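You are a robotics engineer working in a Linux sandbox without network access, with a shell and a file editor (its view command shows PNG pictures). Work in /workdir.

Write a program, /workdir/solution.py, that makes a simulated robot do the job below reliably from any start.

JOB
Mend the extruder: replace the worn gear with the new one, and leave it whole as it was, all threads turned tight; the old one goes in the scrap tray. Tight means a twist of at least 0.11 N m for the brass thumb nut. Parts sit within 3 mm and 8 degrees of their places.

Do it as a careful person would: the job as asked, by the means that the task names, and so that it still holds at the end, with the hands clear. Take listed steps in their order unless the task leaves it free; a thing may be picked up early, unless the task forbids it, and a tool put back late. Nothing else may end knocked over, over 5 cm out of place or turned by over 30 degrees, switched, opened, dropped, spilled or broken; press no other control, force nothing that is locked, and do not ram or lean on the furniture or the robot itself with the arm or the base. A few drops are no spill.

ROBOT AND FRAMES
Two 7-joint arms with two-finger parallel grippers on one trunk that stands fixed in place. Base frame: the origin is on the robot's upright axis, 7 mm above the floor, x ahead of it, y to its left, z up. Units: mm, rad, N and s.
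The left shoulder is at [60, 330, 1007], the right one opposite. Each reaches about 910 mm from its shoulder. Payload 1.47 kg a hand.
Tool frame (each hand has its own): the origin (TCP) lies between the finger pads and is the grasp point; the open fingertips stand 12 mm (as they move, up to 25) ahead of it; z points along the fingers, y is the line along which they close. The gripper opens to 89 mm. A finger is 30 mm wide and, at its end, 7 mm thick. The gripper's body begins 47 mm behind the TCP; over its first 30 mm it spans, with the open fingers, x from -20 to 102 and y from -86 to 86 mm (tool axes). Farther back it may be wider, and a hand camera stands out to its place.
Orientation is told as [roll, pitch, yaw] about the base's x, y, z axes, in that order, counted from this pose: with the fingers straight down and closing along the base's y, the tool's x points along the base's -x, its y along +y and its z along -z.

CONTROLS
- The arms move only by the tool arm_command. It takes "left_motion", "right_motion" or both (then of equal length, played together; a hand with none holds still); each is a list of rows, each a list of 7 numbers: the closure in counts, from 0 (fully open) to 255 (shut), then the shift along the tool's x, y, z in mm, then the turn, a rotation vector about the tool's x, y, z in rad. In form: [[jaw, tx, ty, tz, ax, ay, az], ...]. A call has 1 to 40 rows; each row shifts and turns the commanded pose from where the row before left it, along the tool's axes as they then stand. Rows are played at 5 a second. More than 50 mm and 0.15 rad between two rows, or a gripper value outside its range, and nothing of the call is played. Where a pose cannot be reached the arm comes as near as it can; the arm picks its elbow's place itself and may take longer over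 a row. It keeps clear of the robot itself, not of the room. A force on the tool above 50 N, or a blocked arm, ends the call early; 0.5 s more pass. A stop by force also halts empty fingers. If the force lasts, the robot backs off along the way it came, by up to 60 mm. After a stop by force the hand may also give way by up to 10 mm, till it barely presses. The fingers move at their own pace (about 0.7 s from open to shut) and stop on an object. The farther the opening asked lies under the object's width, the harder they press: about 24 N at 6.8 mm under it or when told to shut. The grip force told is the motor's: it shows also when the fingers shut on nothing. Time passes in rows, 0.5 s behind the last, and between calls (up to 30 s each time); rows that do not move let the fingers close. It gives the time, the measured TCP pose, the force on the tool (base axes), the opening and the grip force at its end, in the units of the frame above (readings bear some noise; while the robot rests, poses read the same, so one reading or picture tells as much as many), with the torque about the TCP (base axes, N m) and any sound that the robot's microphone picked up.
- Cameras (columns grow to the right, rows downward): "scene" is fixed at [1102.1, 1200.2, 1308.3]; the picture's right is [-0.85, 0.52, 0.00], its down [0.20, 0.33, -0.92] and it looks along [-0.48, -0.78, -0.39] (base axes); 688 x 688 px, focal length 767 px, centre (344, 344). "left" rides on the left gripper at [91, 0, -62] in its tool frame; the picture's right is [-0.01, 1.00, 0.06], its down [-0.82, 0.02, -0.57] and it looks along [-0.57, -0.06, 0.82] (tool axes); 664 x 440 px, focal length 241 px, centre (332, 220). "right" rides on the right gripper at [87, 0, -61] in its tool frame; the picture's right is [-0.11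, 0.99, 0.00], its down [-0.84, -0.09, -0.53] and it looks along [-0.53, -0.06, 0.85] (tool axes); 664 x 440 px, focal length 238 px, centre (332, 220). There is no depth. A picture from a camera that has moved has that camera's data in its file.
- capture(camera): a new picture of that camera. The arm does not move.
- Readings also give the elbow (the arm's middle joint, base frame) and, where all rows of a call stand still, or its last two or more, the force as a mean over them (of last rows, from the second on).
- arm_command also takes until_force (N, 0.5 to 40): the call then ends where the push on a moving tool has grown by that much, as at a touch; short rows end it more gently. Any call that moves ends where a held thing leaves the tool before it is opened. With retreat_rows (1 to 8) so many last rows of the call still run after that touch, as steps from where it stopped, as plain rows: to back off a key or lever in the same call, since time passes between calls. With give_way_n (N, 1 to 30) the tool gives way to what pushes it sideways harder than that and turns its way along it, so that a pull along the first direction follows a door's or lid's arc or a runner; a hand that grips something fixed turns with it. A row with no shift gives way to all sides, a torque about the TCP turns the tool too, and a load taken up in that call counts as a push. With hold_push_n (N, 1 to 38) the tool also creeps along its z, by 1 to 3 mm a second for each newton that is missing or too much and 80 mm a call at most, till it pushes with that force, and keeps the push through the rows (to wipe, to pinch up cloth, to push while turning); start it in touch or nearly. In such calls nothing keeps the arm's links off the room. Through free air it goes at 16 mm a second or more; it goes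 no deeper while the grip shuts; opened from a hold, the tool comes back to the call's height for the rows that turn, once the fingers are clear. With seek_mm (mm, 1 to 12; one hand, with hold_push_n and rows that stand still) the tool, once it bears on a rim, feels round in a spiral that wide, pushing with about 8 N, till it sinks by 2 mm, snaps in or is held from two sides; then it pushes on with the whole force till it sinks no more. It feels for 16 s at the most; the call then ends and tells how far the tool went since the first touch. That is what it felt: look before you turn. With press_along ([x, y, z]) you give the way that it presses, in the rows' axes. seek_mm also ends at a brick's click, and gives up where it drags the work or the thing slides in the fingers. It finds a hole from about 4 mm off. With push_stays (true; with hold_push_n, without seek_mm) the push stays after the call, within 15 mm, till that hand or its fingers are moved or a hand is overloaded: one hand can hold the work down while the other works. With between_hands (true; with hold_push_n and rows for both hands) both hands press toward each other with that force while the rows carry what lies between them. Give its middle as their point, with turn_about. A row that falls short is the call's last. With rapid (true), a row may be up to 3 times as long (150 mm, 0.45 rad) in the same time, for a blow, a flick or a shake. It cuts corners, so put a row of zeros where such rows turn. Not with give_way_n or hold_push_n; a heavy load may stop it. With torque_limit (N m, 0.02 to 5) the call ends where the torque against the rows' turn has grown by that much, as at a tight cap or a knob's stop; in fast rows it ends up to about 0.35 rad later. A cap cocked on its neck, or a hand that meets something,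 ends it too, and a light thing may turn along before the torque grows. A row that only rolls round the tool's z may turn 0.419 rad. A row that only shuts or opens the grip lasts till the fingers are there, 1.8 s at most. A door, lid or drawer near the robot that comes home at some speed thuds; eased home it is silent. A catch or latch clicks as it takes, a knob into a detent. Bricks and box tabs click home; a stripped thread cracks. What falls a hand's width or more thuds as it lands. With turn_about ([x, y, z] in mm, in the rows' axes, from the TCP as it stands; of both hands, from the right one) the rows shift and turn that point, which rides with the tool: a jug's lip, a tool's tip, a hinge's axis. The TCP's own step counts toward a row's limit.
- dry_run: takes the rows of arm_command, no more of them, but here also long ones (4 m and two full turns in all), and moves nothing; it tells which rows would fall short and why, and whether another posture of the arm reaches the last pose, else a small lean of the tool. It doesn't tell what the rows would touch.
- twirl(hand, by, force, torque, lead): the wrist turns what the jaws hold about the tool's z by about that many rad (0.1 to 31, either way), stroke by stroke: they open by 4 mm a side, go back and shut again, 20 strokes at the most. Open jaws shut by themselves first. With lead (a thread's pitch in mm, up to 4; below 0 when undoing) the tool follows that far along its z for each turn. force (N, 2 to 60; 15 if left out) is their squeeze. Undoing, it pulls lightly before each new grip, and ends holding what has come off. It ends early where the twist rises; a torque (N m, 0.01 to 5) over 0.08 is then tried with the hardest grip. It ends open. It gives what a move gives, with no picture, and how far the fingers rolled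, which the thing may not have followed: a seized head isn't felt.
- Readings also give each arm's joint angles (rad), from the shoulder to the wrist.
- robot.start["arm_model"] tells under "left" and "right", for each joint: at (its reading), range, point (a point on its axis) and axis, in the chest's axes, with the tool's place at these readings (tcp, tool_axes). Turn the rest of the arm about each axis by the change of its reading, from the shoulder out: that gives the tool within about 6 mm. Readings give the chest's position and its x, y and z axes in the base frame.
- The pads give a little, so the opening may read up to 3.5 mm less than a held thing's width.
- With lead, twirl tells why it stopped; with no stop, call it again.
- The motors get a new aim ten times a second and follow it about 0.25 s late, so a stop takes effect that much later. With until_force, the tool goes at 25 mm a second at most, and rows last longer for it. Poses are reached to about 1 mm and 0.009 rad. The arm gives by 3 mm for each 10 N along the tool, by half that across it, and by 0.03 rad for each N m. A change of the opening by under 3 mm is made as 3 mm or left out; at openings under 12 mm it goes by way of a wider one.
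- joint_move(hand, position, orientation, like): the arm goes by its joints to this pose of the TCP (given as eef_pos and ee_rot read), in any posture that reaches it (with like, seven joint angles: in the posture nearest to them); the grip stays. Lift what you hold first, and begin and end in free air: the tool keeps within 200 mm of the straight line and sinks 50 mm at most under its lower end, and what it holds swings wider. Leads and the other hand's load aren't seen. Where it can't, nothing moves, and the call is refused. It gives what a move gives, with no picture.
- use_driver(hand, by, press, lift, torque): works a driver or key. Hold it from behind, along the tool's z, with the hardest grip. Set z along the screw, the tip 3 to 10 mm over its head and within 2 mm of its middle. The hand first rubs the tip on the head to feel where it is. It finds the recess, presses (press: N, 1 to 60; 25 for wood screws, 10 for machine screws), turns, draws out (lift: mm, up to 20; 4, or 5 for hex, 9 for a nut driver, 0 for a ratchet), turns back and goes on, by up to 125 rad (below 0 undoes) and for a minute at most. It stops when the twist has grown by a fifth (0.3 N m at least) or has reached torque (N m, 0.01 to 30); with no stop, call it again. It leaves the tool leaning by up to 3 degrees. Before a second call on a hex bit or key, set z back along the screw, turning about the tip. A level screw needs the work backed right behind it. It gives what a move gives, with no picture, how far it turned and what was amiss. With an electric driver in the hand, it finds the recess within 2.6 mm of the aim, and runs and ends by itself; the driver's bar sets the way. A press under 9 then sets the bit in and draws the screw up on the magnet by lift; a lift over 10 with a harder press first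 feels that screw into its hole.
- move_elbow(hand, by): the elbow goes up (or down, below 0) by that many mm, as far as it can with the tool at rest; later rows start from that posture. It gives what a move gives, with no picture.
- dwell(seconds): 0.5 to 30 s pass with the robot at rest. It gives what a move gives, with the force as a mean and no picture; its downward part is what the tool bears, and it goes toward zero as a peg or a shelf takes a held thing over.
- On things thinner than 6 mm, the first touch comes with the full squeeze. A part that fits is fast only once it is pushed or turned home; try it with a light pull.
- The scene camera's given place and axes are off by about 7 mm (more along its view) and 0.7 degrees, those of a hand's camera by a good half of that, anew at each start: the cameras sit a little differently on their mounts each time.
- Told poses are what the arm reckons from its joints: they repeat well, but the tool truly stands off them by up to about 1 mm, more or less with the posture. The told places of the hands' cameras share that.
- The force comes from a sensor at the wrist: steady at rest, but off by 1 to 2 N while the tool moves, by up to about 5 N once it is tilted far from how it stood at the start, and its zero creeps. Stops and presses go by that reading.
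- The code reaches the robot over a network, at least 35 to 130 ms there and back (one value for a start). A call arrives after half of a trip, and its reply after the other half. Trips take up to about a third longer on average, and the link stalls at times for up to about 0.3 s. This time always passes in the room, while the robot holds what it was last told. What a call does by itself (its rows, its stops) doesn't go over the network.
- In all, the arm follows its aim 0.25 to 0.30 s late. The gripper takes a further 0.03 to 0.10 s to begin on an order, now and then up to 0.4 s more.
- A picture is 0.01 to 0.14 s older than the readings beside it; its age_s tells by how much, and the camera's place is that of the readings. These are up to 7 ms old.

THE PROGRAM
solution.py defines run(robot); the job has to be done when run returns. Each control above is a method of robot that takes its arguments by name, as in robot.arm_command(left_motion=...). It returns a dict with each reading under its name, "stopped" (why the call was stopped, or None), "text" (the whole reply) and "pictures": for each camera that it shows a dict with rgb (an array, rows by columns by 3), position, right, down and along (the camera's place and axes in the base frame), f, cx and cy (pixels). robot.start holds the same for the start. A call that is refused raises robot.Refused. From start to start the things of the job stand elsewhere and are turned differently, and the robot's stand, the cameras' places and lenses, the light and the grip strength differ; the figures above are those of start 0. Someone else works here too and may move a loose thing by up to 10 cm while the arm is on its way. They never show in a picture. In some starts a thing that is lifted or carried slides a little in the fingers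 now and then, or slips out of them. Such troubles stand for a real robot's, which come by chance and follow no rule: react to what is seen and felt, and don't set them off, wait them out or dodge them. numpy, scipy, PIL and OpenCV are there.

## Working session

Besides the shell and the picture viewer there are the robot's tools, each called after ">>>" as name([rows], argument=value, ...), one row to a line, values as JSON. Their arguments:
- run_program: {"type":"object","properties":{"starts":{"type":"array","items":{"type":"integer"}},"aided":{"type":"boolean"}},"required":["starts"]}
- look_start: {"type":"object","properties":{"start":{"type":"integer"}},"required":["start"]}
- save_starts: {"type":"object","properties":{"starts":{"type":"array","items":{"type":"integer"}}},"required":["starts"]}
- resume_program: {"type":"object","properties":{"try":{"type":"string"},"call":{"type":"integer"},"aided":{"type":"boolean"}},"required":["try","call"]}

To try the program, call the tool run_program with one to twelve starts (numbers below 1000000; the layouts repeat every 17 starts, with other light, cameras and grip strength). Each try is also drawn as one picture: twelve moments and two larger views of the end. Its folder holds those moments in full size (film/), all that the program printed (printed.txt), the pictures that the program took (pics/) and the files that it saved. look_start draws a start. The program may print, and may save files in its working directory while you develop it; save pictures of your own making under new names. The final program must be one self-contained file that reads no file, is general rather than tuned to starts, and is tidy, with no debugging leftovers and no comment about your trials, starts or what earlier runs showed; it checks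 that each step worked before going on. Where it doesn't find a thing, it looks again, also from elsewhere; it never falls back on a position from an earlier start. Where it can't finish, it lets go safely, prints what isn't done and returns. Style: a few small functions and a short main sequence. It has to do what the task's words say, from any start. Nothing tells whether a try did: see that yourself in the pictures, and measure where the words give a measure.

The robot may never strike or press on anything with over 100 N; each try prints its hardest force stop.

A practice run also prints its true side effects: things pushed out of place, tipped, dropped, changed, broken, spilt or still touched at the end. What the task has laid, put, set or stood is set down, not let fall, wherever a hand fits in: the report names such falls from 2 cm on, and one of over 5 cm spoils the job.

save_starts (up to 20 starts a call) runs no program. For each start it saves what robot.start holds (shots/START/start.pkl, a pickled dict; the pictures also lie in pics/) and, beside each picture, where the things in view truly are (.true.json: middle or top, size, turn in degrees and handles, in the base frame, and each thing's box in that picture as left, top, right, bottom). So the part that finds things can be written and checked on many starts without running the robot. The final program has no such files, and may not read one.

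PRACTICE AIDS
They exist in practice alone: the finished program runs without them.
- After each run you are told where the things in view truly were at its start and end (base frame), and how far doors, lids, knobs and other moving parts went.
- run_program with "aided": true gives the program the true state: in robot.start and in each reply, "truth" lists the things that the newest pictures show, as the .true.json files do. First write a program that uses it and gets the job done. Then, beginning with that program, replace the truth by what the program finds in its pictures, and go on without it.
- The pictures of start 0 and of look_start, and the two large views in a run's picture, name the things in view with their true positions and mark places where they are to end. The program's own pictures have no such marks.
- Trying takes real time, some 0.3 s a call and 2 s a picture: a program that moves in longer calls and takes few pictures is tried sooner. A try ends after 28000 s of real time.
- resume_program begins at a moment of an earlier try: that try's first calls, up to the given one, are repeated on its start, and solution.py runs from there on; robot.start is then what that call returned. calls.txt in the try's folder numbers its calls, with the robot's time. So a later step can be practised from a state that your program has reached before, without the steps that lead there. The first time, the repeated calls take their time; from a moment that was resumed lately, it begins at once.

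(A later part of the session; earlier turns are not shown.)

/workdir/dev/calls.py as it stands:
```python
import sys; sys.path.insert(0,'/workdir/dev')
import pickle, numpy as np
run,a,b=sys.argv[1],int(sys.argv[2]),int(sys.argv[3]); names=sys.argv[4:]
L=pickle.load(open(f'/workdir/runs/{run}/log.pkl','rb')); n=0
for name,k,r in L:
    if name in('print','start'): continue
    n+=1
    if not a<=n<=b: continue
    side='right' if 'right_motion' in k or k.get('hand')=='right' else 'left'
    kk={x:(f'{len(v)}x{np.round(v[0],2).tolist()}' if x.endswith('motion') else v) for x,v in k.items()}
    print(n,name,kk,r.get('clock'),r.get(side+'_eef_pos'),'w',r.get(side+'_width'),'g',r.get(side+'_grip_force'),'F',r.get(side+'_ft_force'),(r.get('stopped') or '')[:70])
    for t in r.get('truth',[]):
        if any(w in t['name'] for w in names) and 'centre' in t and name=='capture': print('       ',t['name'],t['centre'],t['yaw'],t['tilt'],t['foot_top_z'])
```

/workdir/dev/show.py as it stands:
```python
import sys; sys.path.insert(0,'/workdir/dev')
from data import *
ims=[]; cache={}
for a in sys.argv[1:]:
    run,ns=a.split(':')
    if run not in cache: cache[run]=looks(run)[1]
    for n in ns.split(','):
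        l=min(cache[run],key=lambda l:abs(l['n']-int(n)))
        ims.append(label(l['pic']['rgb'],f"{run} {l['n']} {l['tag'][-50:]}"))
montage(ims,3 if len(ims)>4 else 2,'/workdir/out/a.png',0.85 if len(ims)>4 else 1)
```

>>> run_program(starts=[211,263,33,243,225,235,202,276,242,274,107,100], aided=true)

```text
start 211: the program ran to its end; ended at 1023 s after 348 calls; force stops 0; side effects: none; picture: runs/025_start211/film.png
truly, at the start (base frame, mm): extruder middle [630.0, 172.0, 915.0], turned -68.0 degrees; new gear middle [577.0, -51.0, 876.0], turned -29.0 degrees; gear cover middle [630.0, 172.0, 929.0], turned -68.0 degrees; finned cooler middle [630.0, 172.0, 943.0], turned -68.0 degrees; cooling fan middle [630.0, 172.0, 953.0], turned -68.0 degrees; brass thumb nut middle [607.0, 182.0, 965.0], turned -68.0 degrees; brass thumb nut middle [654.0, 162.0, 966.0], turned 19.0 degrees; scrap tray top [550.0, -247.0, 868.0], turned -71.0 degrees; spares tray middle [596.0, -67.0, 879.0], turned -118.0 degrees; scrap tray middle [550.0, -247.0, 884.0], turned -71.0 degrees
truly, at the end (base frame, mm): extruder middle [628.0, 172.0, 915.0], turned -70.0 degrees; gear cover middle [628.0, 172.0, 929.0], turned -70.0 degrees; finned cooler middle [628.0, 173.0, 943.0], turned -70.0 degrees; cooling fan middle [628.0, 172.0, 953.0], turned -70.0 degrees; brass thumb nut middle [605.0, 183.0, 965.0], turned -126.0 degrees; brass thumb nut middle [651.0, 162.0, 965.0], turned 147.0 degrees; worn gear middle [545.0, -250.0, 876.0], turned -102.0 degrees; scrap tray top [550.0, -247.0, 868.0], turned -71.0 degrees; scrap tray middle [550.0, -247.0, 884.0], turned -71.0 degrees; extruder leaflet middle [648.0, 640.0, 996.0],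 turned -93.0 degrees
truly, parts that move: reflow hot plate start key slides from 0 (shut) to 3 (open) mm: -0 at the start, -0 to -0 on the way, -0 at the end; brass wool slides from 0 (shut) to 10 (open) mm: -0 at the start, -0 to -0 on the way, -0 at the end; hot air gun trigger slides from 0 (shut) to 9 (open) mm: -0 at the start, -0 to -0 on the way, -0 at the end
[176] Trying again: the new gear had to be moved clear.

start 263: the program ran to its end; ended at 1036 s after 485 calls; force stops 0; side effects: none; picture: runs/025_start263/film.png
truly, at the start (base frame, mm): extruder middle [612.0, 165.0, 908.0], turned -145.0 degrees; new gear middle [572.0, -13.0, 867.0], turned -118.0 degrees; gear cover middle [612.0, 165.0, 922.0], turned -145.0 degrees; finned cooler middle [612.0, 165.0, 936.0], turned -145.0 degrees; cooling fan middle [612.0, 165.0, 947.0], turned -145.0 degrees; brass thumb nut middle [616.0, 190.0, 959.0], turned 111.0 degrees; brass thumb nut middle [607.0, 139.0, 959.0], turned -145.0 degrees; scrap tray top [557.0, -180.0, 859.0], turned -83.0 degrees; scrap tray middle [557.0, -180.0, 874.0], turned -83.0 degrees; spares tray middle [593.0, 1.0, 870.0], turned -93.0 degrees
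truly, at the end (base frame, mm): extruder middle [612.0, 166.0, 908.0], turned -144.0 degrees; gear cover middle [613.0, 165.0, 922.0], turned -145.0 degrees; finned cooler middle [611.0, 166.0, 936.0], turned -144.0 degrees; cooling fan middle [612.0, 165.0, 947.0], turned -144.0 degrees; brass thumb nut middle [582.0, -39.0, 868.0], turned 29.0 degrees; brass thumb nut middle [608.0, 284.0, 862.0], turned -156.0 degrees; worn gear middle [550.0, -185.0, 867.0], turned -95.0 degrees; scrap tray top [557.0, -180.0, 859.0], turned -83.0 degrees; scrap tray middle [557.0, -180.0, 874.0], turned -83.0 degrees; extruder leaflet middle [576.0, 726.0, 982.0], turned -88.0 degrees
truly, parts that move: reflow hot plate start key slides from 0 (shut) to 3 (open) mm: -0 at the start, -0 to -0 on the way, -0 at the end; brass wool slides from 0 (shut) to 10 (open) mm: -0 at the start, -0 to -0 on the way, -0 at the end; hot air gun trigger slides from 0 (shut) to 9 (open) mm: -0 at the start, -0 to -0 on the way, -0 at the end
[138] Trying again: the worn gear is no longer there.
[270] Trying again: the thumb nut slipped out of the fingers.
[285] Trying again: the thumb nut slipped out of the fingers.
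[295] Trying again: the thumb nut rests on its side and needs another grip.
[305] Trying again: the thumb nut rests on its side and needs another grip.
[318] Trying again: the fingers missed the thumb nut.
[332] Trying again: the fingers missed the thumb nut.
[346] Trying again: the fingers missed the thumb nut.
[360] Trying again: the fingers missed the thumb nut.
[375] Trying again: the fingers missed the thumb nut.
[389] Trying again: the fingers missed the thumb nut.
[406] Trying again: the fingers missed the thumb nut.
[421] Trying again: the fingers missed the thumb nut.
[435] Trying again: the fingers missed the thumb nut.
[450] Trying again: the fingers missed the thumb nut.
[465] Trying again: the fingers missed the thumb nut.
[481] Trying again: the fingers missed the thumb nut.
[482] Stopped: it went amiss too often. Not done: put on thumb nut, put on thumb nut, tighten thumb nut, tighten thumb nut.

start 33: the program ran to its end; ended at 1214 s after 390 calls; force stops 0; side effects: none; picture: runs/025_start33/film.png
truly, at the start (base frame, mm): extruder middle [651.0, 221.0, 909.0], turned -37.0 degrees; new gear middle [568.0, -196.0, 868.0], turned -71.0 degrees; gear cover middle [651.0, 221.0, 923.0], turned -37.0 degrees; finned cooler middle [651.0, 221.0, 937.0], turned -37.0 degrees; cooling fan middle [651.0, 221.0, 948.0], turned -37.0 degrees; brass thumb nut middle [625.0, 218.0, 960.0], turned -37.0 degrees; brass thumb nut middle [677.0, 225.0, 960.0], turned -37.0 degrees; scrap tray top [577.0, -30.0, 860.0], turned -110.0 degrees; scrap tray middle [577.0, -30.0, 876.0], turned -110.0 degrees
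truly, at the end (base frame, mm): extruder middle [650.0, 222.0, 909.0], turned -36.0 degrees; gear cover middle [650.0, 222.0, 923.0], turned -36.0 degrees; finned cooler middle [650.0, 223.0, 937.0], turned -36.0 degrees; cooling fan middle [650.0, 222.0, 948.0], turned -36.0 degrees; brass thumb nut middle [624.0, 218.0, 960.0], turned -38.0 degrees; brass thumb nut middle [675.0, 226.0, 960.0], turned -37.0 degrees; worn gear middle [570.0, -29.0, 868.0], turned 176.0 degrees; scrap tray top [577.0, -30.0, 860.0], turned -110.0 degrees; spares tray middle [564.0, -179.0, 871.0], turned -115.0 degrees
truly, parts that move: reflow hot plate start key slides from 0 (shut) to 3 (open) mm: -0 at the start, -0 to -0 on the way, -0 at the end; brass wool slides from 0 (shut) to 10 (open) mm: -0 at the start, -0 to -0 on the way, -0 at the end; hot air gun trigger slides from 0 (shut) to 9 (open) mm: -0 at the start, -0 to -0 on the way, -0 at the end
[153] Trying again: the new gear slipped out of the fingers.
[170] Trying again: the new gear had to be moved clear.
[201] Trying again: the new gear is no longer there.
[219] Trying again: the new gear had to be moved clear.

start 243: the program ran to its end; ended at 1109 s after 355 calls; force stops 0; side effects: none; picture: runs/025_start243/film.png
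truly, at the start (base frame, mm): extruder middle [587.0, 164.0, 913.0], turned -91.0 degrees; new gear middle [544.0, -173.0, 874.0], turned -172.0 degrees; gear cover middle [587.0, 164.0, 927.0], turned -91.0 degrees; finned cooler middle [587.0, 164.0, 940.0], turned -91.0 degrees; cooling fan middle [587.0, 164.0, 951.0], turned -91.0 degrees; brass thumb nut middle [569.0, 182.0, 962.0], turned -91.0 degrees; brass thumb nut middle [604.0, 146.0, 962.0], turned 119.0 degrees; scrap tray top [511.0, -7.0, 867.0], turned -84.0 degrees; scrap tray middle [511.0, -7.0, 883.0], turned -84.0 degrees; spares tray middle [555.0, -143.0, 877.0], turned -36.0 degrees
truly, at the end (base frame, mm): 
truly, parts that move: reflow hot plate start key slides from 0 (shut) to 3 (open) mm: -0 at the start, -0 to -0 on the way, -0 at the end; brass wool slides from 0 (shut) to 10 (open) mm: -0 at the start, -0 to -0 on the way, -0 at the end; hot air gun trigger slides from 0 (shut) to 9 (open) mm: -0 at the start, -0 to -0 on the way, -0 at the end
[159] Trying again: the new gear had to be moved clear.

start 225: the program ran to its end; ended at 671 s after 314 calls; force stops 0; side effects: ph nut on the floor; picture: runs/025_start225/film.png
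truly, at the start (base frame, mm): extruder middle [617.0, 194.0, 915.0], turned 180.0 degrees; new gear middle [622.0, -88.0, 875.0], turned -28.0 degrees; gear cover middle [617.0, 194.0, 929.0], turned 180.0 degrees; finned cooler middle [617.0, 194.0, 942.0], turned 180.0 degrees; cooling fan middle [617.0, 194.0, 953.0], turned 180.0 degrees; brass thumb nut middle [635.0, 212.0, 965.0], turned -73.0 degrees; brass thumb nut middle [599.0, 176.0, 965.0], turned 104.0 degrees; scrap tray top [561.0, -288.0, 868.0], turned -86.0 degrees; spares tray middle [620.0, -99.0, 878.0], turned -87.0 degrees; scrap tray middle [561.0, -288.0, 885.0], turned -86.0 degrees
truly, at the end (base frame, mm): extruder middle [617.0, 194.0, 915.0], turned -180.0 degrees; new gear middle [622.0, -88.0, 875.0], turned -28.0 degrees; gear cover middle [616.0, 194.0, 929.0], turned -179.0 degrees; finned cooler middle [624.0, 147.0, 879.0], turned -180.0 degrees; cooling fan middle [555.0, 86.0, 869.0], turned 141.0 degrees; brass thumb nut middle [665.0, 101.0, 870.0], turned 24.0 degrees; worn gear middle [617.0, 194.0, 928.0], turned 180.0 degrees; scrap tray top [561.0, -288.0, 868.0], turned -86.0 degrees; scrap tray middle [561.0, -288.0, 885.0], turned -86.0 degrees; extruder leaflet middle [648.0, 578.0, 996.0], turned -93.0 degrees
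truly, parts that move: reflow hot plate start key slides from 0 (shut) to 3 (open) mm: -0 at the start, -0 to -0 on the way, -0 at the end; brass wool slides from 0 (shut) to 10 (open) mm: -0 at the start, -0 to -0 on the way, -0 at the end
[87] Trying again: the cooler slipped out of the fingers.
[95] Trying again: the left hand met something on its way down.
[103] Trying again: the left hand met something on its way down.
[119] Trying again: the cooler is no longer there.
[135] Trying again: the cooler is no longer there.
[151] Trying again: the cooler is no longer there.
[167] Trying again: the cooler is no longer there.
[183] Trying again: the cooler is no longer there.
[199] Trying again: the cooler is no longer there.
[215] Trying again: the cooler is no longer there.
[231] Trying again: the cooler is no longer there.
[247] Trying again: the cooler is no longer there.
[263] Trying again: the cooler is no longer there.
[279] Trying again: the cooler is no longer there.
[295] Trying again: the cooler is no longer there.
[311] Trying again: the cooler is no longer there.
[311] Stopped: it went amiss too often. Not done: lay aside cooler, lay aside cover, scrap worn gear, put on new gear, put on cover, put on cooler, put on fan, put on thumb nut, put on thumb nut, tighten thumb nut, tighten thumb nut.

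start 235: the program ran to its end; ended at 1068 s after 338 calls; force stops 0; side effects: none; picture: runs/025_start235/film.png
truly, at the start (base frame, mm): extruder middle [546.0, 239.0, 911.0], turned -125.0 degrees; new gear middle [572.0, 6.0, 872.0], turned 75.0 degrees; gear cover middle [546.0, 239.0, 925.0], turned -125.0 degrees; finned cooler middle [546.0, 239.0, 939.0], turned -125.0 degrees; cooling fan middle [546.0, 240.0, 950.0], turned -125.0 degrees; brass thumb nut middle [541.0, 265.0, 961.0], turned -125.0 degrees; brass thumb nut middle [550.0, 214.0, 962.0], turned 126.0 degrees; scrap tray top [568.0, -164.0, 864.0], turned -104.0 degrees; spares tray middle [573.0, -15.0, 874.0], turned -103.0 degrees
truly, at the end (base frame, mm): extruder middle [543.0, 239.0, 911.0], turned -125.0 degrees; gear cover middle [543.0, 240.0, 925.0], turned -125.0 degrees; finned cooler middle [543.0, 240.0, 939.0], turned -125.0 degrees; cooling fan middle [543.0, 241.0, 950.0], turned -125.0 degrees; brass thumb nut middle [538.0, 265.0, 961.0], turned 123.0 degrees; brass thumb nut middle [547.0, 214.0, 961.0], turned -151.0 degrees; worn gear middle [566.0, -163.0, 872.0], turned -123.0 degrees; scrap tray top [568.0, -164.0, 864.0], turned -104.0 degrees; extruder leaflet middle [529.0, 705.0, 991.0], turned -89.0 degrees; scrap tray middle [568.0, -164.0, 880.0], turned -104.0 degrees
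truly, parts that move: reflow hot plate start key slides from 0 (shut) to 3 (open) mm: -0 at the start, -0 to -0 on the way, -0 at the end; brass wool slides from 0 (shut) to 10 (open) mm: -0 at the start, -0 to -0 on the way, -0 at the end; hot air gun trigger slides from 0 (shut) to 9 (open) mm: -0 at the start, -0 to -0 on the way, -0 at the end

start 202: the program ran to its end; ended at 1148 s after 335 calls; force stops 0; side effects: none; picture: runs/025_start202/film.png
truly, at the start (base frame, mm): extruder middle [694.0, 273.0, 912.0], turned -88.0 degrees; new gear middle [640.0, 65.0, 873.0], turned -102.0 degrees; gear cover middle [694.0, 273.0, 926.0], turned -88.0 degrees; finned cooler middle [694.0, 273.0, 940.0], turned -88.0 degrees; cooling fan middle [694.0, 273.0, 951.0], turned -88.0 degrees; brass thumb nut middle [676.0, 290.0, 963.0], turned 26.0 degrees; brass thumb nut middle [713.0, 255.0, 962.0], turned -88.0 degrees; scrap tray top [672.0, -191.0, 866.0], turned -104.0 degrees
truly, at the end (base frame, mm): extruder middle [695.0, 270.0, 912.0], turned -89.0 degrees; gear cover middle [695.0, 270.0, 926.0], turned -88.0 degrees; finned cooler middle [694.0, 270.0, 940.0], turned -89.0 degrees; cooling fan middle [694.0, 270.0, 951.0], turned -89.0 degrees; brass thumb nut middle [677.0, 287.0, 962.0], turned -98.0 degrees; brass thumb nut middle [713.0, 252.0, 962.0], turned -67.0 degrees; worn gear middle [666.0, -192.0, 873.0], turned 172.0 degrees; scrap tray top [672.0, -191.0, 866.0], turned -104.0 degrees
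truly, parts that move: brass wool slides from 0 (shut) to 10 (open) mm: -0 at the start, -0 to -0 on the way, -0 at the end; reflow hot plate start key slides from 0 (shut) to 3 (open) mm: -0 at the start, -0 to -0 on the way, -0 at the end; hot air gun trigger slides from 0 (shut) to 9 (open) mm: -0 at the start, -0 to -0 on the way, -0 at the end

start 276: the program ran to its end; ended at 996 s after 354 calls; force stops 0; side effects: none; picture: runs/025_start276/film.png
truly, at the start (base frame, mm): extruder middle [617.0, 194.0, 915.0], turned 180.0 degrees; new gear middle [622.0, -88.0, 875.0], turned -28.0 degrees; gear cover middle [617.0, 194.0, 929.0], turned 180.0 degrees; finned cooler middle [617.0, 194.0, 942.0], turned 180.0 degrees; cooling fan middle [617.0, 194.0, 953.0], turned 180.0 degrees; brass thumb nut middle [635.0, 212.0, 965.0], turned -73.0 degrees; brass thumb nut middle [599.0, 176.0, 965.0], turned 104.0 degrees; scrap tray top [561.0, -288.0, 868.0], turned -86.0 degrees; spares tray middle [620.0, -99.0, 878.0], turned -87.0 degrees; scrap tray middle [561.0, -288.0, 885.0], turned -86.0 degrees
truly, at the end (base frame, mm): extruder middle [616.0, 193.0, 915.0], turned -180.0 degrees; gear cover middle [616.0, 193.0, 929.0], turned -180.0 degrees; finned cooler middle [616.0, 193.0, 942.0], turned -180.0 degrees; cooling fan middle [616.0, 193.0, 953.0], turned -179.0 degrees; brass thumb nut middle [634.0, 211.0, 964.0], turned 89.0 degrees; brass thumb nut middle [598.0, 175.0, 964.0], turned 101.0 degrees; worn gear middle [557.0, -289.0, 876.0], turned 85.0 degrees; scrap tray top [561.0, -288.0, 868.0], turned -86.0 degrees; scrap tray middle [561.0, -288.0, 885.0], turned -86.0 degrees; extruder leaflet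 middle [648.0, 578.0, 996.0], turned -93.0 degrees
truly, parts that move: reflow hot plate start key slides from 0 (shut) to 3 (open) mm: -0 at the start, -0 to -0 on the way, -0 at the end; brass wool slides from 0 (shut) to 10 (open) mm: -0 at the start, -0 to -0 on the way, -0 at the end; hot air gun trigger slides from 0 (shut) to 9 (open) mm: -0 at the start, -0 to -0 on the way, -0 at the end

start 242: the program ran to its end; ended at 1263 s after 482 calls; force stops 0; side effects: none; picture: runs/025_start242/film.png
truly, at the start (base frame, mm): extruder middle [617.0, 193.0, 915.0], turned 180.0 degrees; new gear middle [622.0, -88.0, 875.0], turned -28.0 degrees; gear cover middle [617.0, 193.0, 929.0], turned 180.0 degrees; finned cooler middle [617.0, 193.0, 942.0], turned 180.0 degrees; cooling fan middle [617.0, 193.0, 953.0], turned 180.0 degrees; brass thumb nut middle [635.0, 211.0, 965.0], turned -73.0 degrees; brass thumb nut middle [599.0, 176.0, 965.0], turned 104.0 degrees; scrap tray top [561.0, -288.0, 868.0], turned -86.0 degrees; spares tray middle [620.0, -99.0, 878.0], turned -87.0 degrees; scrap tray middle [561.0, -288.0, 885.0], turned -86.0 degrees; extruder leaflet middle [649.0, 578.0, 996.0], turned -93.0 degrees
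truly, at the end (base frame, mm): extruder middle [611.0, 193.0, 915.0], turned -179.0 degrees; gear cover middle [611.0, 193.0, 929.0], turned -179.0 degrees; finned cooler middle [610.0, 194.0, 942.0], turned -179.0 degrees; cooling fan middle [610.0, 194.0, 953.0], turned -179.0 degrees; brass thumb nut middle [628.0, 211.0, 964.0], turned 46.0 degrees; brass thumb nut middle [593.0, 175.0, 964.0], turned -102.0 degrees; worn gear middle [557.0, -290.0, 876.0], turned 29.0 degrees; scrap tray top [561.0, -288.0, 868.0], turned -86.0 degrees; scrap tray middle [561.0, -288.0, 885.0], turned -86.0 degrees; extruder leaflet middle [649.0, 578.0, 996.0], turned -93.0 degrees
truly, parts that move: reflow hot plate start key slides from 0 (shut) to 3 (open) mm: -0 at the start, -0 to -0 on the way, -0 at the end; brass wool slides from 0 (shut) to 10 (open) mm: -0 at the start, -0 to -0 on the way, -0 at the end; hot air gun trigger slides from 0 (shut) to 9 (open) mm: -0 at the start, -0 to -0 on the way, -0 at the end
[300] Trying again: the thumb nut slipped out of the fingers.
[310] Trying again: the thumb nut rests on its head and needs another grip.
[330] Trying again: the thumb nut had to be fetched nearer or tipped over.
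[339] Trying again: the thumb nut rests on its side and needs another grip.
[353] Trying again: the thumb nut slipped out of the fingers.
[363] Trying again: the thumb nut rests on its head and needs another grip.
[383] Trying again: the thumb nut had to be fetched nearer or tipped over.
[392] Trying again: the thumb nut rests on its side and needs another grip.
[414] Trying again: the thumb nut had to be fetched nearer or tipped over.
[423] Trying again: the thumb nut rests upright and needs another grip.

start 274: the program ran to its end; ended at 1125 s after 364 calls; force stops 0; side effects: none; picture: runs/025_start274/film.png
truly, at the start (base frame, mm): extruder middle [701.0, 186.0, 917.0], turned -96.0 degrees; new gear middle [627.0, -235.0, 875.0], turned -88.0 degrees; gear cover middle [701.0, 186.0, 931.0], turned -96.0 degrees; finned cooler middle [701.0, 186.0, 946.0], turned -96.0 degrees; cooling fan middle [701.0, 186.0, 957.0], turned -96.0 degrees; brass thumb nut middle [685.0, 207.0, 969.0], turned -96.0 degrees; brass thumb nut middle [718.0, 166.0, 969.0], turned -34.0 degrees; scrap tray top [658.0, -53.0, 868.0], turned -81.0 degrees; scrap tray middle [658.0, -53.0, 885.0], turned -81.0 degrees
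truly, at the end (base frame, mm): extruder middle [681.0, 184.0, 917.0], turned -97.0 degrees; gear cover middle [681.0, 184.0, 931.0], turned -96.0 degrees; finned cooler middle [682.0, 184.0, 946.0], turned -97.0 degrees; cooling fan middle [681.0, 183.0, 957.0], turned -96.0 degrees; brass thumb nut middle [665.0, 204.0, 969.0], turned -91.0 degrees; brass thumb nut middle [698.0, 163.0, 969.0], turned 169.0 degrees; worn gear middle [656.0, -56.0, 876.0], turned -171.0 degrees; scrap tray top [658.0, -53.0, 868.0], turned -81.0 degrees
truly, parts that move: reflow hot plate start key slides from 0 (shut) to 3 (open) mm: -0 at the start, -0 to -0 on the way, -0 at the end; brass wool slides from 0 (shut) to 10 (open) mm: -0 at the start, -0 to -0 on the way, -0 at the end; hot air gun trigger slides from 0 (shut) to 9 (open) mm: -0 at the start, -0 to -0 on the way, -0 at the end

start 107: the program ran to its end; ended at 1251 s after 425 calls; force stops 0; side effects: none; picture: runs/025_start107/film.png
truly, at the start (base frame, mm): extruder middle [587.0, 164.0, 913.0], turned -91.0 degrees; new gear middle [544.0, -173.0, 874.0], turned -172.0 degrees; gear cover middle [587.0, 164.0, 927.0], turned -91.0 degrees; finned cooler middle [587.0, 164.0, 940.0], turned -91.0 degrees; cooling fan middle [587.0, 164.0, 951.0], turned -91.0 degrees; brass thumb nut middle [569.0, 182.0, 962.0], turned -91.0 degrees; brass thumb nut middle [604.0, 146.0, 962.0], turned 119.0 degrees; scrap tray top [511.0, -7.0, 867.0], turned -84.0 degrees; scrap tray middle [511.0, -7.0, 883.0], turned -84.0 degrees; spares tray middle [555.0, -143.0, 877.0], turned -36.0 degrees
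truly, at the end (base frame, mm): 
truly, parts that move: reflow hot plate start key slides from 0 (shut) to 3 (open) mm: -0 at the start, -0 to -0 on the way, -0 at the end; brass wool slides from 0 (shut) to 10 (open) mm: -0 at the start, -0 to -0 on the way, -0 at the end; hot air gun trigger slides from 0 (shut) to 9 (open) mm: -0 at the start, -0 to -0 on the way, -0 at the end
[61] Trying again: the thumb nut slipped out of the fingers.
[71] Trying again: the thumb nut rests on its side and needs another grip.
[91] Trying again: the thumb nut had to be fetched nearer or tipped over.
[100] Trying again: the thumb nut rests upright and needs another grip.
[159] Trying again: the cover slipped out of the fingers.
[226] Trying again: the new gear had to be moved clear.

start 100: the program ran to its end; ended at 1156 s after 333 calls; force stops 0; side effects: none; picture: runs/025_start100/film.png
truly, at the start (base frame, mm): extruder middle [694.0, 273.0, 912.0], turned -88.0 degrees; new gear middle [640.0, 65.0, 873.0], turned -102.0 degrees; gear cover middle [694.0, 273.0, 926.0], turned -88.0 degrees; finned cooler middle [694.0, 273.0, 940.0], turned -88.0 degrees; cooling fan middle [694.0, 273.0, 951.0], turned -88.0 degrees; brass thumb nut middle [676.0, 290.0, 963.0], turned 26.0 degrees; brass thumb nut middle [713.0, 255.0, 962.0], turned -88.0 degrees; scrap tray top [672.0, -191.0, 866.0], turned -104.0 degrees
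truly, at the end (base frame, mm): extruder middle [689.0, 277.0, 912.0], turned -83.0 degrees; gear cover middle [688.0, 277.0, 926.0], turned -83.0 degrees; finned cooler middle [688.0, 277.0, 940.0], turned -83.0 degrees; cooling fan middle [690.0, 277.0, 951.0], turned -83.0 degrees; brass thumb nut middle [669.0, 292.0, 962.0], turned -93.0 degrees; brass thumb nut middle [709.0, 261.0, 962.0], turned -29.0 degrees; worn gear middle [667.0, -192.0, 873.0], turned -128.0 degrees; scrap tray top [672.0, -191.0, 866.0], turned -104.0 degrees
truly, parts that move: reflow hot plate start key slides from 0 (shut) to 3 (open) mm: -0 at the start, -0 to -0 on the way, -0 at the end; brass wool slides from 0 (shut) to 10 (open) mm: -0 at the start, -0 to -0 on the way, -0 at the end; hot air gun trigger slides from 0 (shut) to 9 (open) mm: -0 at the start, -0 to -0 on the way, -0 at the end
```

```bash
cd /workdir && sed -n '/^\[25[5-9]\]/,/^\[34[7-9]\]/p' runs/025_start263/trace.txt | head -90; python3 dev/calls.py 025_start263 262 335 nut | cut -c1-220
```

```text
[256] > put_on:thumb nut
[258] < best_grip:left:thumb nut 2.19 0
[258] > locate:left:thumb nut
[261]    find thumb nut True [671.7 100.6] w 16.8 m 1.00 err [-0.3  0.6] dz -1.1 yaw 0.0 tilt 0
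[261]    find thumb nut True [671.7 100.6] w 16.8 m 1.00 err [-0.3  0.6] dz -1.1 yaw 0.0 tilt 0
[261] > pick:left:thumb nut
[261] > close_in:left:thumb nut
[261] < best_grip:left:thumb nut 2.19 0
[261] > straight_over:left
[266]    find thumb nut True [671.9 100.6] w 16.8 m 1.00 err [-0.1  0.6] dz -1.1 yaw 0.0 tilt 0
[266]    find thumb nut True [671.9 100.6] w 16.8 m 1.00 err [-0.1  0.6] dz -1.1 yaw 0.0 tilt 0
[270]   STOP stopped in row 4 (left hand): the held thing left the tool; the commanded pose is now the measured one
[270] Trying again: the thumb nut slipped out of the fingers.
[271] > put_on:thumb nut
[273] < best_grip:left:thumb nut 8.47 0
[273] > locate:left:thumb nut
[276]    find thumb nut True [620.3  62. ] w 16.8 m 0.96 err [-0.7 -0. ] dz -1.1 yaw 0.0 tilt 0
[276]    find thumb nut True [620.3  62. ] w 16.8 m 0.96 err [-0.7 -0. ] dz -1.1 yaw 0.0 tilt 0
[276] > pick:left:thumb nut
[276] > close_in:left:thumb nut
[276] < best_grip:left:thumb nut 7.81 5
[276] > straight_over:left
[281]    find thumb nut True [621.2  61.3] w 16.8 m 0.94 err [ 0.2 -0.7] dz -1.1 yaw 0.0 tilt 0
[281]    find thumb nut True [621.2  61.3] w 16.8 m 0.94 err [ 0.2 -0.7] dz -1.1 yaw 0.0 tilt 0
[284] > move_clear:left:thumb nut
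[284] > set_aside:left
[284] < free_spot:thumb nut [672. 100.] -4.05
[284] > set_down:left
[284] > straight_over:left
[285]   STOP stopped in row 4 (left hand): the held thing left the tool; the commanded pose is now the measured one
[285] Trying again: the thumb nut slipped out of the fingers.
[286] > put_on:thumb nut
[287] < best_grip:left:thumb nut 1.53 0
[287] > locate:left:thumb nut
[290]    find spares tray True [5.895e+02 1.000e-01] w 94.5 m 0.78 err [ 0.5 -0.9] dz 12.9 yaw 0.2 tilt 0
[290]    find thumb nut True [568.  -23.2] w 16.8 m 0.72 err [-1.   0.8] dz -1.1 yaw 0.0 tilt 90
[290]    find thumb nut True [568.9 -23.5] w 16.8 m 0.71 err [-0.1  0.5] dz 2.4 yaw 0.0 tilt 90
[290] > pick:left:thumb nut
[290] > close_in:left:thumb nut
[290] < best_grip:left:thumb nut 1.53 0
[290] > straight_over:left
[295]    find thumb nut True [567.7 -23.7] w 16.8 m 0.75 err [-1.3  0.3] dz 2.4 yaw 0.0 tilt 90
[295]    find thumb nut True [567.7 -23.7] w 16.8 m 0.77 err [-1.3  0.3] dz 2.4 yaw 0.0 tilt 90
[295] Trying again: the thumb nut rests on its side and needs another grip.
[295] > put_on:thumb nut
[297] < best_grip:left:thumb nut 2.06 0
[297] > locate:left:thumb nut
[300]    find spares tray True [5.906e+02 4.000e-01] w 96.0 m 0.92 err [ 1.6 -0.6] dz 12.9 yaw 0.1 tilt 0
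[300]    find thumb nut True [567.8 -23. ] w 16.8 m 0.94 err [-1.2  1. ] dz 2.4 yaw 0.0 tilt 90
[300]    find thumb nut True [567.7 -23.1] w 16.8 m 0.95 err [-1.3  0.9] dz 2.4 yaw 0.0 tilt 90
[300] > pick:left:thumb nut
[300] > close_in:left:thumb nut
[300] < best_grip:left:thumb nut 2.06 0
[300] > straight_over:left
[305]    find thumb nut True [566.6 -22.9] w 16.8 m 0.87 err [-2.4  1.1] dz 2.4 yaw 0.0 tilt 90
[305]    find thumb nut True [566.6 -22.9] w 16.8 m 0.87 err [-2.4  1.1] dz 2.4 yaw 0.0 tilt 90
[305] Trying again: the thumb nut rests on its side and needs another grip.
[305] > put_on:thumb nut
[307] < best_grip:left:thumb nut 2.6 0
[307] > locate:left:thumb nut
[310]    find spares tray True [5.892e+02 4.000e-01] w 95.1 m 0.98 err [ 0.2 -0.6] dz 12.9 yaw 0.4 tilt 0
[310]    find thumb nut True [567.4 -23. ] w 16.8 m 0.82 err [-1.6  1. ] dz 2.4 yaw 0.0 tilt 90
[310]    find thumb nut True [567.3 -23.1] w 16.8 m 0.80 err [-1.7  0.9] dz 2.4 yaw 0.0 tilt 90
[310] > pick:left:thumb nut
[310] > close_in:left:thumb nut
[310] < best_grip:left:thumb nut 2.6 0
[310] > straight_over:left
[315]    find thumb nut True [566.  -22.5] w 16.8 m 0.76 err [-3.   1.5] dz 2.4 yaw 0.0 tilt 90
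[315]    find thumb nut True [566.  -22.5] w 16.8 m 0.76 err [-3.   1.5] dz 2.4 yaw 0.0 tilt 90
[317]    met 7.3 short of aim
[318] Trying again: the fingers missed the thumb nut.
[319] > put_on:thumb nut
[321] < best_grip:left:thumb nut 2.54 0
[321] > locate:left:thumb nut
[324]    find spares tray True [594.6   5.9] w 95.3 m 0.96 err [ 0.6 -1.1] dz 12.9 yaw 0.1 tilt 0
[324]    find thumb nut True [567.9 -25.3] w 16.8 m 0.80 err [-1.1  0.7] dz 1.4 yaw 0.0 tilt 90
[324]    find thumb nut True [567.9 -25.3] w 16.8 m 0.80 err [-1.1  0.7] dz 1.4 yaw 0.0 tilt 90
[324] > pick:left:thumb nut
[324] > close_in:left:thumb nut
[324] < best_grip:left:thumb nut 2.54 5
[324] > straight_over:left
[329]    find thumb nut True [567.  -24.6] w 16.8 m 0.87 err [-2.   1.4] dz 1.4 yaw 0.0 tilt 90
[329]    find thumb nut True [567.  -24.6] w 16.8 m 0.85 err [-2.   1.4] dz 1.4 yaw 0.0 tilt 90
[331]    met 7.4 short of aim
[332] Trying again: the fingers missed the thumb nut.
[333] > put_on:thumb nut
[335] < best_grip:left:thumb nut 2.5 0
[335] > locate:left:thumb nut
[338]    find spares tray True [596.7   4.6] w 95.3 m 0.97 err [ 0.7 -0.4] dz 12.9 yaw 0.0 tilt 0
[338]    find thumb nut True [571.3 -23.5] w 16.8 m 0.78 err [-1.7  0.5] dz 2.4 yaw 0.0 tilt 90
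262 arm_command {'left_motion': '1x[55.0, -0.17, 0.01, 0.13, 0.0, -0.0, -0.0]'} 743.0 [671.2, 99.6, 1011.3] w 69.6 g 0.0 F [0.9, 0.0, -0.5] 
263 arm_command {'left_motion': '1x[174.0, 0.0, 0.0, 0.0, 0.0, 0.0, 0.0]'} 744.2 [671.1, 99.5, 1011.6] w 28.3 g 0.1 F [0.9, -0.1, -0.7] 
264 arm_command {'left_motion': '20x[174.0, -0.01, -0.0, 4.39, 0.0, -0.0, 0.0]', 'until_force': 6} 748.8 [671.3, 100.2, 923.8] w 28.3 g 0.0 F [1.2, -0.1, -0.3] 
265 dwell {'seconds': 0.5} 749.9 [671.2, 100.1, 923.8] w 28.3 g 0.2 F [1.4, 0.0, -0.2] 
266 capture {'camera': 'left'} None None w None g None F None 
        brass thumb nut [672.0, 100.0, 862.0] 53.0 0 [856.0, 868.0]
        brass thumb nut [608.0, 284.0, 862.0] -156.0 0 [856.0, 868.0]
267 arm_command {'left_motion': '1x[174.0, -0.12, -0.84, 6.0, 0.0, -0.0, -0.0]'} 750.9 [672.3, 100.8, 918.0] w 28.3 g 0.1 F [1.3, -0.3, -0.4] 
268 arm_command {'left_motion': '8x[174.0, -0.0, 0.0, 4.25, -0.0, -0.0, -0.0]', 'until_force': 3} 753.1 [672.0, 100.5, 882.9] w 28.3 g 0.1 F [1.3, 0.0, -0.1] 
269 arm_command {'left_motion': '1x[255.0, 0.0, 0.0, 0.0, 0.0, 0.0, 0.0]'} 754.1 [671.9, 100.5, 883.0] w 16.3 g 27.8 F [1.3, 0.0, 0.2] 
270 arm_command {'left_motion': '4x[255.0, 0.06, 0.0, -32.31, -0.0, -0.0, 0.0]'} 755.4 [672.2, 99.6, 996.4] w 0.0 g 21.0 F [0.7, -0.1, -1.0] stopped in row 4 (left hand): the held thing left the tool; the comman
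271 arm_command {'left_motion': '1x[224.0, 0.0, 0.0, 0.0, 0.0, 0.0, 0.0]'} 756.4 [672.2, 99.5, 996.6] w 10.8 g 0.0 F [1.1, -0.2, -0.4] 
272 arm_command {'left_motion': '1x[224.0, -0.07, -0.08, -15.72, -0.0, 0.0, 0.0]'} 757.3 [672.2, 100.2, 1011.7] w 10.8 g 0.2 F [1.5, -0.1, -0.6] 
273 arm_command {'left_motion': '1x[55.0, 0.0, 0.0, 0.0, 0.0, 0.0, 0.0]'} 758.5 [672.2, 100.2, 1011.8] w 69.6 g 0.1 F [1.4, -0.1, -0.7] 
274 arm_command {'left_motion': '1x[55.0, 0.35, 0.26, -0.34, 0.0, 0.0, 0.01]'} 759.4 [671.9, 99.2, 1012.5] w 69.6 g 0.1 F [1.2, 0.0, -0.9] 
275 dwell {'seconds': 0.5} 760.4 [672.0, 99.3, 1012.5] w 70.1 g 0.0 F [0.9, -0.1, -0.5] 
276 capture {'camera': 'left'} None None w None g None F None 
        brass thumb nut [621.0, 62.0, 862.0] 44.0 0 [856.0, 868.0]
        brass thumb nut [608.0, 284.0, 862.0] -156.0 0 [856.0, 868.0]
277 arm_command {'left_motion': '6x[55.0, 0.11, 10.64, 0.05, 0.0, 0.0, 0.11]'} 762.5 [620.7, 62.6, 1011.2] w 69.6 g 0.0 F [1.3, 0.1, -0.8] 
278 arm_command {'left_motion': '1x[174.0, 0.0, 0.0, 0.0, 0.0, 0.0, 0.0]'} 763.6 [620.7, 62.4, 1011.9] w 28.3 g 0.2 F [1.4, -0.2, -0.5] 
279 arm_command {'left_motion': '20x[174.0, 0.01, 0.02, 4.4, -0.0, 0.0, 0.0]', 'until_force': 6} 768.2 [620.3, 62.0, 924.0] w 28.3 g 0.1 F [1.3, -0.3, -0.7] 
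280 dwell {'seconds': 0.5} 769.3 [620.3, 61.9, 924.4] w 28.3 g 0.0 F [1.1, -0.1, -0.6] 
281 capture {'camera': 'left'} None None w None g None F None 
        brass thumb nut [621.0, 62.0, 862.0] 44.0 0 [856.0, 868.0]
        brass thumb nut [608.0, 284.0, 862.0] -156.0 0 [856.0, 868.0]
282 arm_command {'left_motion': '1x[174.0, -4.33, -0.82, 5.98, 0.0, -0.0, -0.0]'} 770.3 [621.7, 66.6, 918.0] w 28.3 g 0.0 F [0.9, -0.3, -0.6] 
283 arm_command {'left_motion': '8x[174.0, 0.0, 0.01, 4.28, -0.0, 0.0, 0.0]', 'until_force': 3} 772.5 [621.3, 65.7, 883.4] w 28.3 g 0.1 F [1.1, 0.1, -0.3] 
284 arm_command {'left_motion': '1x[255.0, 0.0, 0.0, 0.0, 0.0, 0.0, 0.0]'} 773.7 [621.4, 66.0, 883.6] w 16.3 g 28.2 F [1.0, -0.3, -0.7] 
285 arm_command {'left_motion': '4x[255.0, 0.1, 0.06, -32.16, 0.0, -0.0, 0.0]'} 775.1 [621.2, 65.8, 1012.1] w 0.0 g 22.6 F [1.1, -0.1, -0.9] stopped in row 4 (left hand): the held thing left the tool; the comman
286 arm_command {'left_motion': '1x[224.0, 0.0, 0.0, 0.0, 0.0, 0.0, 0.0]'} 776.1 [621.3, 65.7, 1012.0] w 10.8 g 0.1 F [1.0, 0.0, -0.4] 
287 arm_command {'left_motion': '1x[55.0, 0.0, 0.0, 0.0, 0.0, 0.0, 0.0]'} 777.3 [621.3, 65.7, 1012.0] w 70.1 g 0.0 F [1.0, 0.0, -0.4] 
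288 arm_command {'left_motion': '1x[55.0, -0.07, 0.08, -0.2, -0.0, 0.0, -0.0]'} 778.1 [621.3, 65.7, 1012.0] w 70.1 g 0.0 F [1.0, 0.0, -0.4] 
289 dwell {'seconds': 0.5} 779.2 [621.3, 65.7, 1012.0] w 70.1 g 0.2 F [1.0, 0.0, -0.3] 
290 capture {'camera': 'left'} None None w None g None F None 
        brass thumb nut [569.0, -24.0, 868.0] -123.0 90 [856.0, 880.0]
        brass thumb nut [608.0, 284.0, 862.0] -156.0 0 [856.0, 868.0]
291 arm_command {'left_motion': '3x[55.0, 30.46, 16.13, -0.17, -0.0, 0.0, 0.0]'} 780.8 [569.1, -22.8, 1013.1] w 70.1 g 0.0 F [0.7, 0.1, -0.4] 
292 arm_command {'left_motion': '1x[174.0, 0.0, 0.0, 0.0, 0.0, 0.0, 0.0]'} 782.0 [568.4, -23.6, 1012.5] w 28.8 g 0.1 F [1.0, 0.0, -0.9] 
293 arm_command {'left_motion': '19x[174.0, -0.0, -0.02, 4.48, 0.0, -0.0, 0.0]', 'until_force': 6} 786.4 [568.5, -23.5, 927.0] w 28.8 g 0.0 F [1.2, -0.1, -0.7] 
294 dwell {'seconds': 0.5} 787.4 [568.5, -23.5, 927.5] w 28.8 g 0.0 F [1.3, 0.0, -0.5] 
295 capture {'camera': 'left'} None None w None g None F None 
        brass thumb nut [569.0, -24.0, 868.0] -123.0 90 [856.0, 880.0]
        brass thumb nut [608.0, 284.0, 862.0] -156.0 0 [856.0, 868.0]
296 arm_command {'left_motion': '3x[174.0, 0.08, 0.0, -28.29, 0.0, -0.0, 0.0]'} 788.9 [568.8, -23.4, 1012.4] w 28.8 g 0.2 F [0.7, -0.1, -1.1] 
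297 arm_command {'left_motion': '1x[55.0, 0.0, 0.0, 0.0, 0.0, 0.0, 0.0]'} 790.0 [568.8, -23.7, 1012.8] w 69.6 g 0.0 F [0.9, 0.1, -0.4] 
298 arm_command {'left_motion': '5x[55.0, 0.03, 0.2, 0.07, 0.0, 0.0, -0.11]'} 791.7 [567.6, -23.6, 1011.5] w 69.6 g 0.0 F [0.7, 0.4, -0.5] 
299 dwell {'seconds': 0.5} 792.7 [567.5, -23.8, 1011.7] w 69.6 g 0.0 F [1.2, 0.2, -0.6] 
300 capture {'camera': 'left'} None None w None g None F None 
        brass thumb nut [569.0, -24.0, 868.0] -123.0 90 [856.0, 880.0]
        brass thumb nut [608.0, 284.0, 862.0] -156.0 0 [856.0, 868.0]
301 arm_command {'left_motion': '1x[55.0, -0.45, -0.37, -0.44, 0.0, 0.0, 0.0]'} 794.2 [567.8, -23.2, 1012.5] w 69.6 g 0.1 F [1.1, -0.2, -0.7] 
302 arm_command {'left_motion': '1x[174.0, 0.0, 0.0, 0.0, 0.0, 0.0, 0.0]'} 795.4 [567.7, -23.4, 1012.5] w 28.3 g 0.1 F [1.3, -0.4, -0.6] 
303 arm_command {'left_motion': '19x[174.0, 0.01, 0.0, 4.48, -0.0, 0.0, 0.0]', 'until_force': 6} 799.8 [568.1, -23.2, 926.2] w 28.3 g 0.1 F [1.0, -0.2, -0.4] 
304 dwell {'seconds': 0.5} 800.9 [568.0, -23.4, 926.6] w 28.3 g 0.0 F [1.0, -0.3, -0.4] 
305 capture {'camera': 'left'} None None w None g None F None 
        brass thumb nut [569.0, -24.0, 868.0] -123.0 90 [856.0, 880.0]
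        brass thumb nut [608.0, 284.0, 862.0] -156.0 0 [856.0, 868.0]
306 arm_command {'left_motion': '3x[174.0, -0.01, -0.02, -28.51, -0.0, 0.0, 0.0]'} 802.4 [567.7, -23.1, 1011.8] w 28.3 g 0.1 F [0.4, -0.1, -1.1] 
307 arm_command {'left_motion': '1x[55.0, 0.0, 0.0, 0.0, 0.0, 0.0, 0.0]'} 803.6 [567.8, -23.1, 1012.1] w 69.6 g 0.0 F [1.3, 0.3, -0.6] 
308 arm_command {'left_motion': '5x[55.0, -0.16, 0.19, -0.03, -0.0, -0.0, -0.11]'} 805.2 [566.1, -22.6, 1011.8] w 69.6 g 0.1 F [0.9, 0.5, -1.0] 
309 dwell {'seconds': 0.5} 806.3 [566.4, -22.9, 1012.2] w 69.6 g 0.0 F [1.2, 0.1, -1.0] 
310 capture {'camera': 'left'} None None w None g None F None 
        brass thumb nut [569.0, -24.0, 868.0] -123.0 90 [856.0, 880.0]
        brass thumb nut [608.0, 284.0, 862.0] -156.0 0 [856.0, 868.0]
311 arm_command {'left_motion': '1x[55.0, 0.95, -0.3, -0.11, -0.0, -0.0, -0.0]'} 807.5 [567.4, -23.6, 1012.3] w 69.6 g 0.1 F [0.8, 0.0, -0.9] 
312 arm_command {'left_motion': '1x[174.0, 0.0, 0.0, 0.0, 0.0, 0.0, 0.0]'} 809.2 [567.6, -23.2, 1012.4] w 28.1 g 0.1 F [0.8, 0.0, -0.5] 
313 arm_command {'left_motion': '19x[174.0, -0.01, 0.01, 4.47, -0.0, -0.0, -0.0]', 'until_force': 6} 813.6 [567.0, -22.8, 926.5] w 28.1 g 0.1 F [1.2, 0.4, -0.7] 
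314 dwell {'seconds': 0.5} 814.6 [566.9, -22.9, 926.8] w 28.1 g 0.0 F [1.1, 0.3, -0.9] 
315 capture {'camera': 'left'} None None w None g None F None 
        brass thumb nut [569.0, -24.0, 868.0] -123.0 90 [856.0, 880.0]
        brass thumb nut [608.0, 284.0, 862.0] -156.0 0 [856.0, 868.0]
316 arm_command {'left_motion': '1x[174.0, -1.17, 0.11, 6.0, 0.0, 0.0, 0.06]'} 815.7 [566.2, -22.3, 920.7] w 28.1 g 0.2 F [0.8, -0.1, -0.8] 
317 arm_command {'left_motion': '8x[174.0, 0.0, -0.0, 4.18, 0.0, 0.0, -0.0]', 'until_force': 3} 817.9 [566.1, -22.7, 894.7] w 28.1 g 0.0 F [1.9, 0.0, 1.0] stopped in row 8 (left hand): the force on the tool changed by as
318 arm_command {'left_motion': '1x[255.0, 0.0, 0.0, 0.0, 0.0, 0.0, 0.0]'} 819.1 [566.7, -23.8, 899.6] w 0.0 g 22.1 F [0.8, -0.6, 6.3] 
319 arm_command {'left_motion': '1x[224.0, 0.0, 0.0, 0.0, 0.0, 0.0, 0.0]'} 820.5 [566.5, -23.7, 899.5] w 10.8 g 0.1 F [1.0, 0.2, -0.8] 
320 arm_command {'left_motion': '4x[224.0, 0.14, 0.08, -28.17, 0.0, -0.01, 0.0]'} 822.1 [566.0, -23.3, 1007.5] w 10.8 g 0.1 F [0.9, 0.0, -0.5] 
321 arm_command {'left_motion': '1x[55.0, 0.0, 0.0, 0.0, 0.0, 0.0, 0.0]'} 823.2 [566.1, -23.1, 1007.5] w 70.1 g 0.0 F [0.8, 0.0, -0.4] 
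322 arm_command {'left_motion': '1x[55.0, -0.66, -0.6, -3.54, -0.0, 0.0, 0.0]'} 824.1 [566.7, -22.2, 1010.6] w 70.1 g 0.0 F [1.2, 0.1, -0.4] 
323 dwell {'seconds': 0.5} 825.1 [566.6, -22.7, 1010.8] w 70.1 g 0.0 F [1.4, -0.1, -0.4] 
324 capture {'camera': 'left'} None None w None g None F None 
        brass thumb nut [569.0, -26.0, 868.0] -124.0 90 [857.0, 878.0]
        brass thumb nut [608.0, 284.0, 862.0] -156.0 0 [856.0, 868.0]
325 arm_command {'left_motion': '1x[55.0, 2.73, 1.46, -1.12, -0.0, 0.0, -0.0]'} 826.4 [567.5, -24.6, 1011.1] w 70.1 g 0.1 F [0.9, -0.1, -0.5] 
326 arm_command {'left_motion': '1x[174.0, 0.0, 0.0, 0.0, 0.0, 0.0, 0.0]'} 827.6 [567.6, -24.8, 1011.9] w 28.1 g 0.1 F [1.0, 0.0, -0.5] 
327 arm_command {'left_motion': '19x[174.0, 0.01, 0.0, 4.44, -0.0, 0.0, 0.0]', 'until_force': 6} 832.0 [567.8, -24.8, 928.1] w 28.1 g 0.0 F [1.1, -0.3, -0.5] 
328 dwell {'seconds': 0.5} 833.1 [567.7, -24.9, 928.3] w 28.1 g 0.1 F [1.0, -0.1, -0.4] 
329 capture {'camera': 'left'} None None w None g None F None 
        brass thumb nut [569.0, -26.0, 868.0] -124.0 90 [857.0, 878.0]
        brass thumb nut [608.0, 284.0, 862.0] -156.0 0 [856.0, 868.0]
330 arm_command {'left_motion': '1x[174.0, -5.75, 0.07, 5.99, -0.0, -0.0, 0.04]'} 834.1 [562.8, -22.1, 922.5] w 28.1 g 0.1 F [1.6, -0.2, -0.1] 
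331 arm_command {'left_motion': '8x[174.0, 0.01, -0.0, 4.36, 0.0, 0.0, -0.0]', 'until_force': 3} 836.5 [563.7, -22.8, 894.8] w 28.1 g 0.0 F [1.0, 0.2, 0.5] stopped in row 8 (left hand): the force on the tool changed by a
332 arm_command {'left_motion': '1x[255.0, 0.0, 0.0, 0.0, 0.0, 0.0, 0.0]'} 837.5 [563.6, -22.6, 899.8] w 0.0 g 21.6 F [1.0, 0.3, 5.7] 
333 arm_command {'left_motion': '1x[224.0, 0.0, 0.0, 0.0, 0.0, 0.0, 0.0]'} 838.9 [563.6, -22.3, 900.2] w 10.8 g 0.3 F [1.3, 0.5, 0.5] 
334 arm_command {'left_motion': '4x[224.0, 0.2, -0.01, -28.05, -0.0, -0.01, -0.0]'} 840.3 [563.4, -22.3, 1006.5] w 10.8 g 0.0 F [1.2, 0.0, -0.7] 
335 arm_command {'left_motion': '1x[55.0, 0.0, 0.0, 0.0, 0.0, 0.0, 0.0]'} 841.6 [563.8, -22.2, 1007.4] w 70.1 g 0.0 F [1.1, 0.0, -0.7] 
```

```bash
cd /workdir && python3 dev/show.py 025_start263:274,280,289,295,305,314,328,342,402
```

```text
(no output)
```

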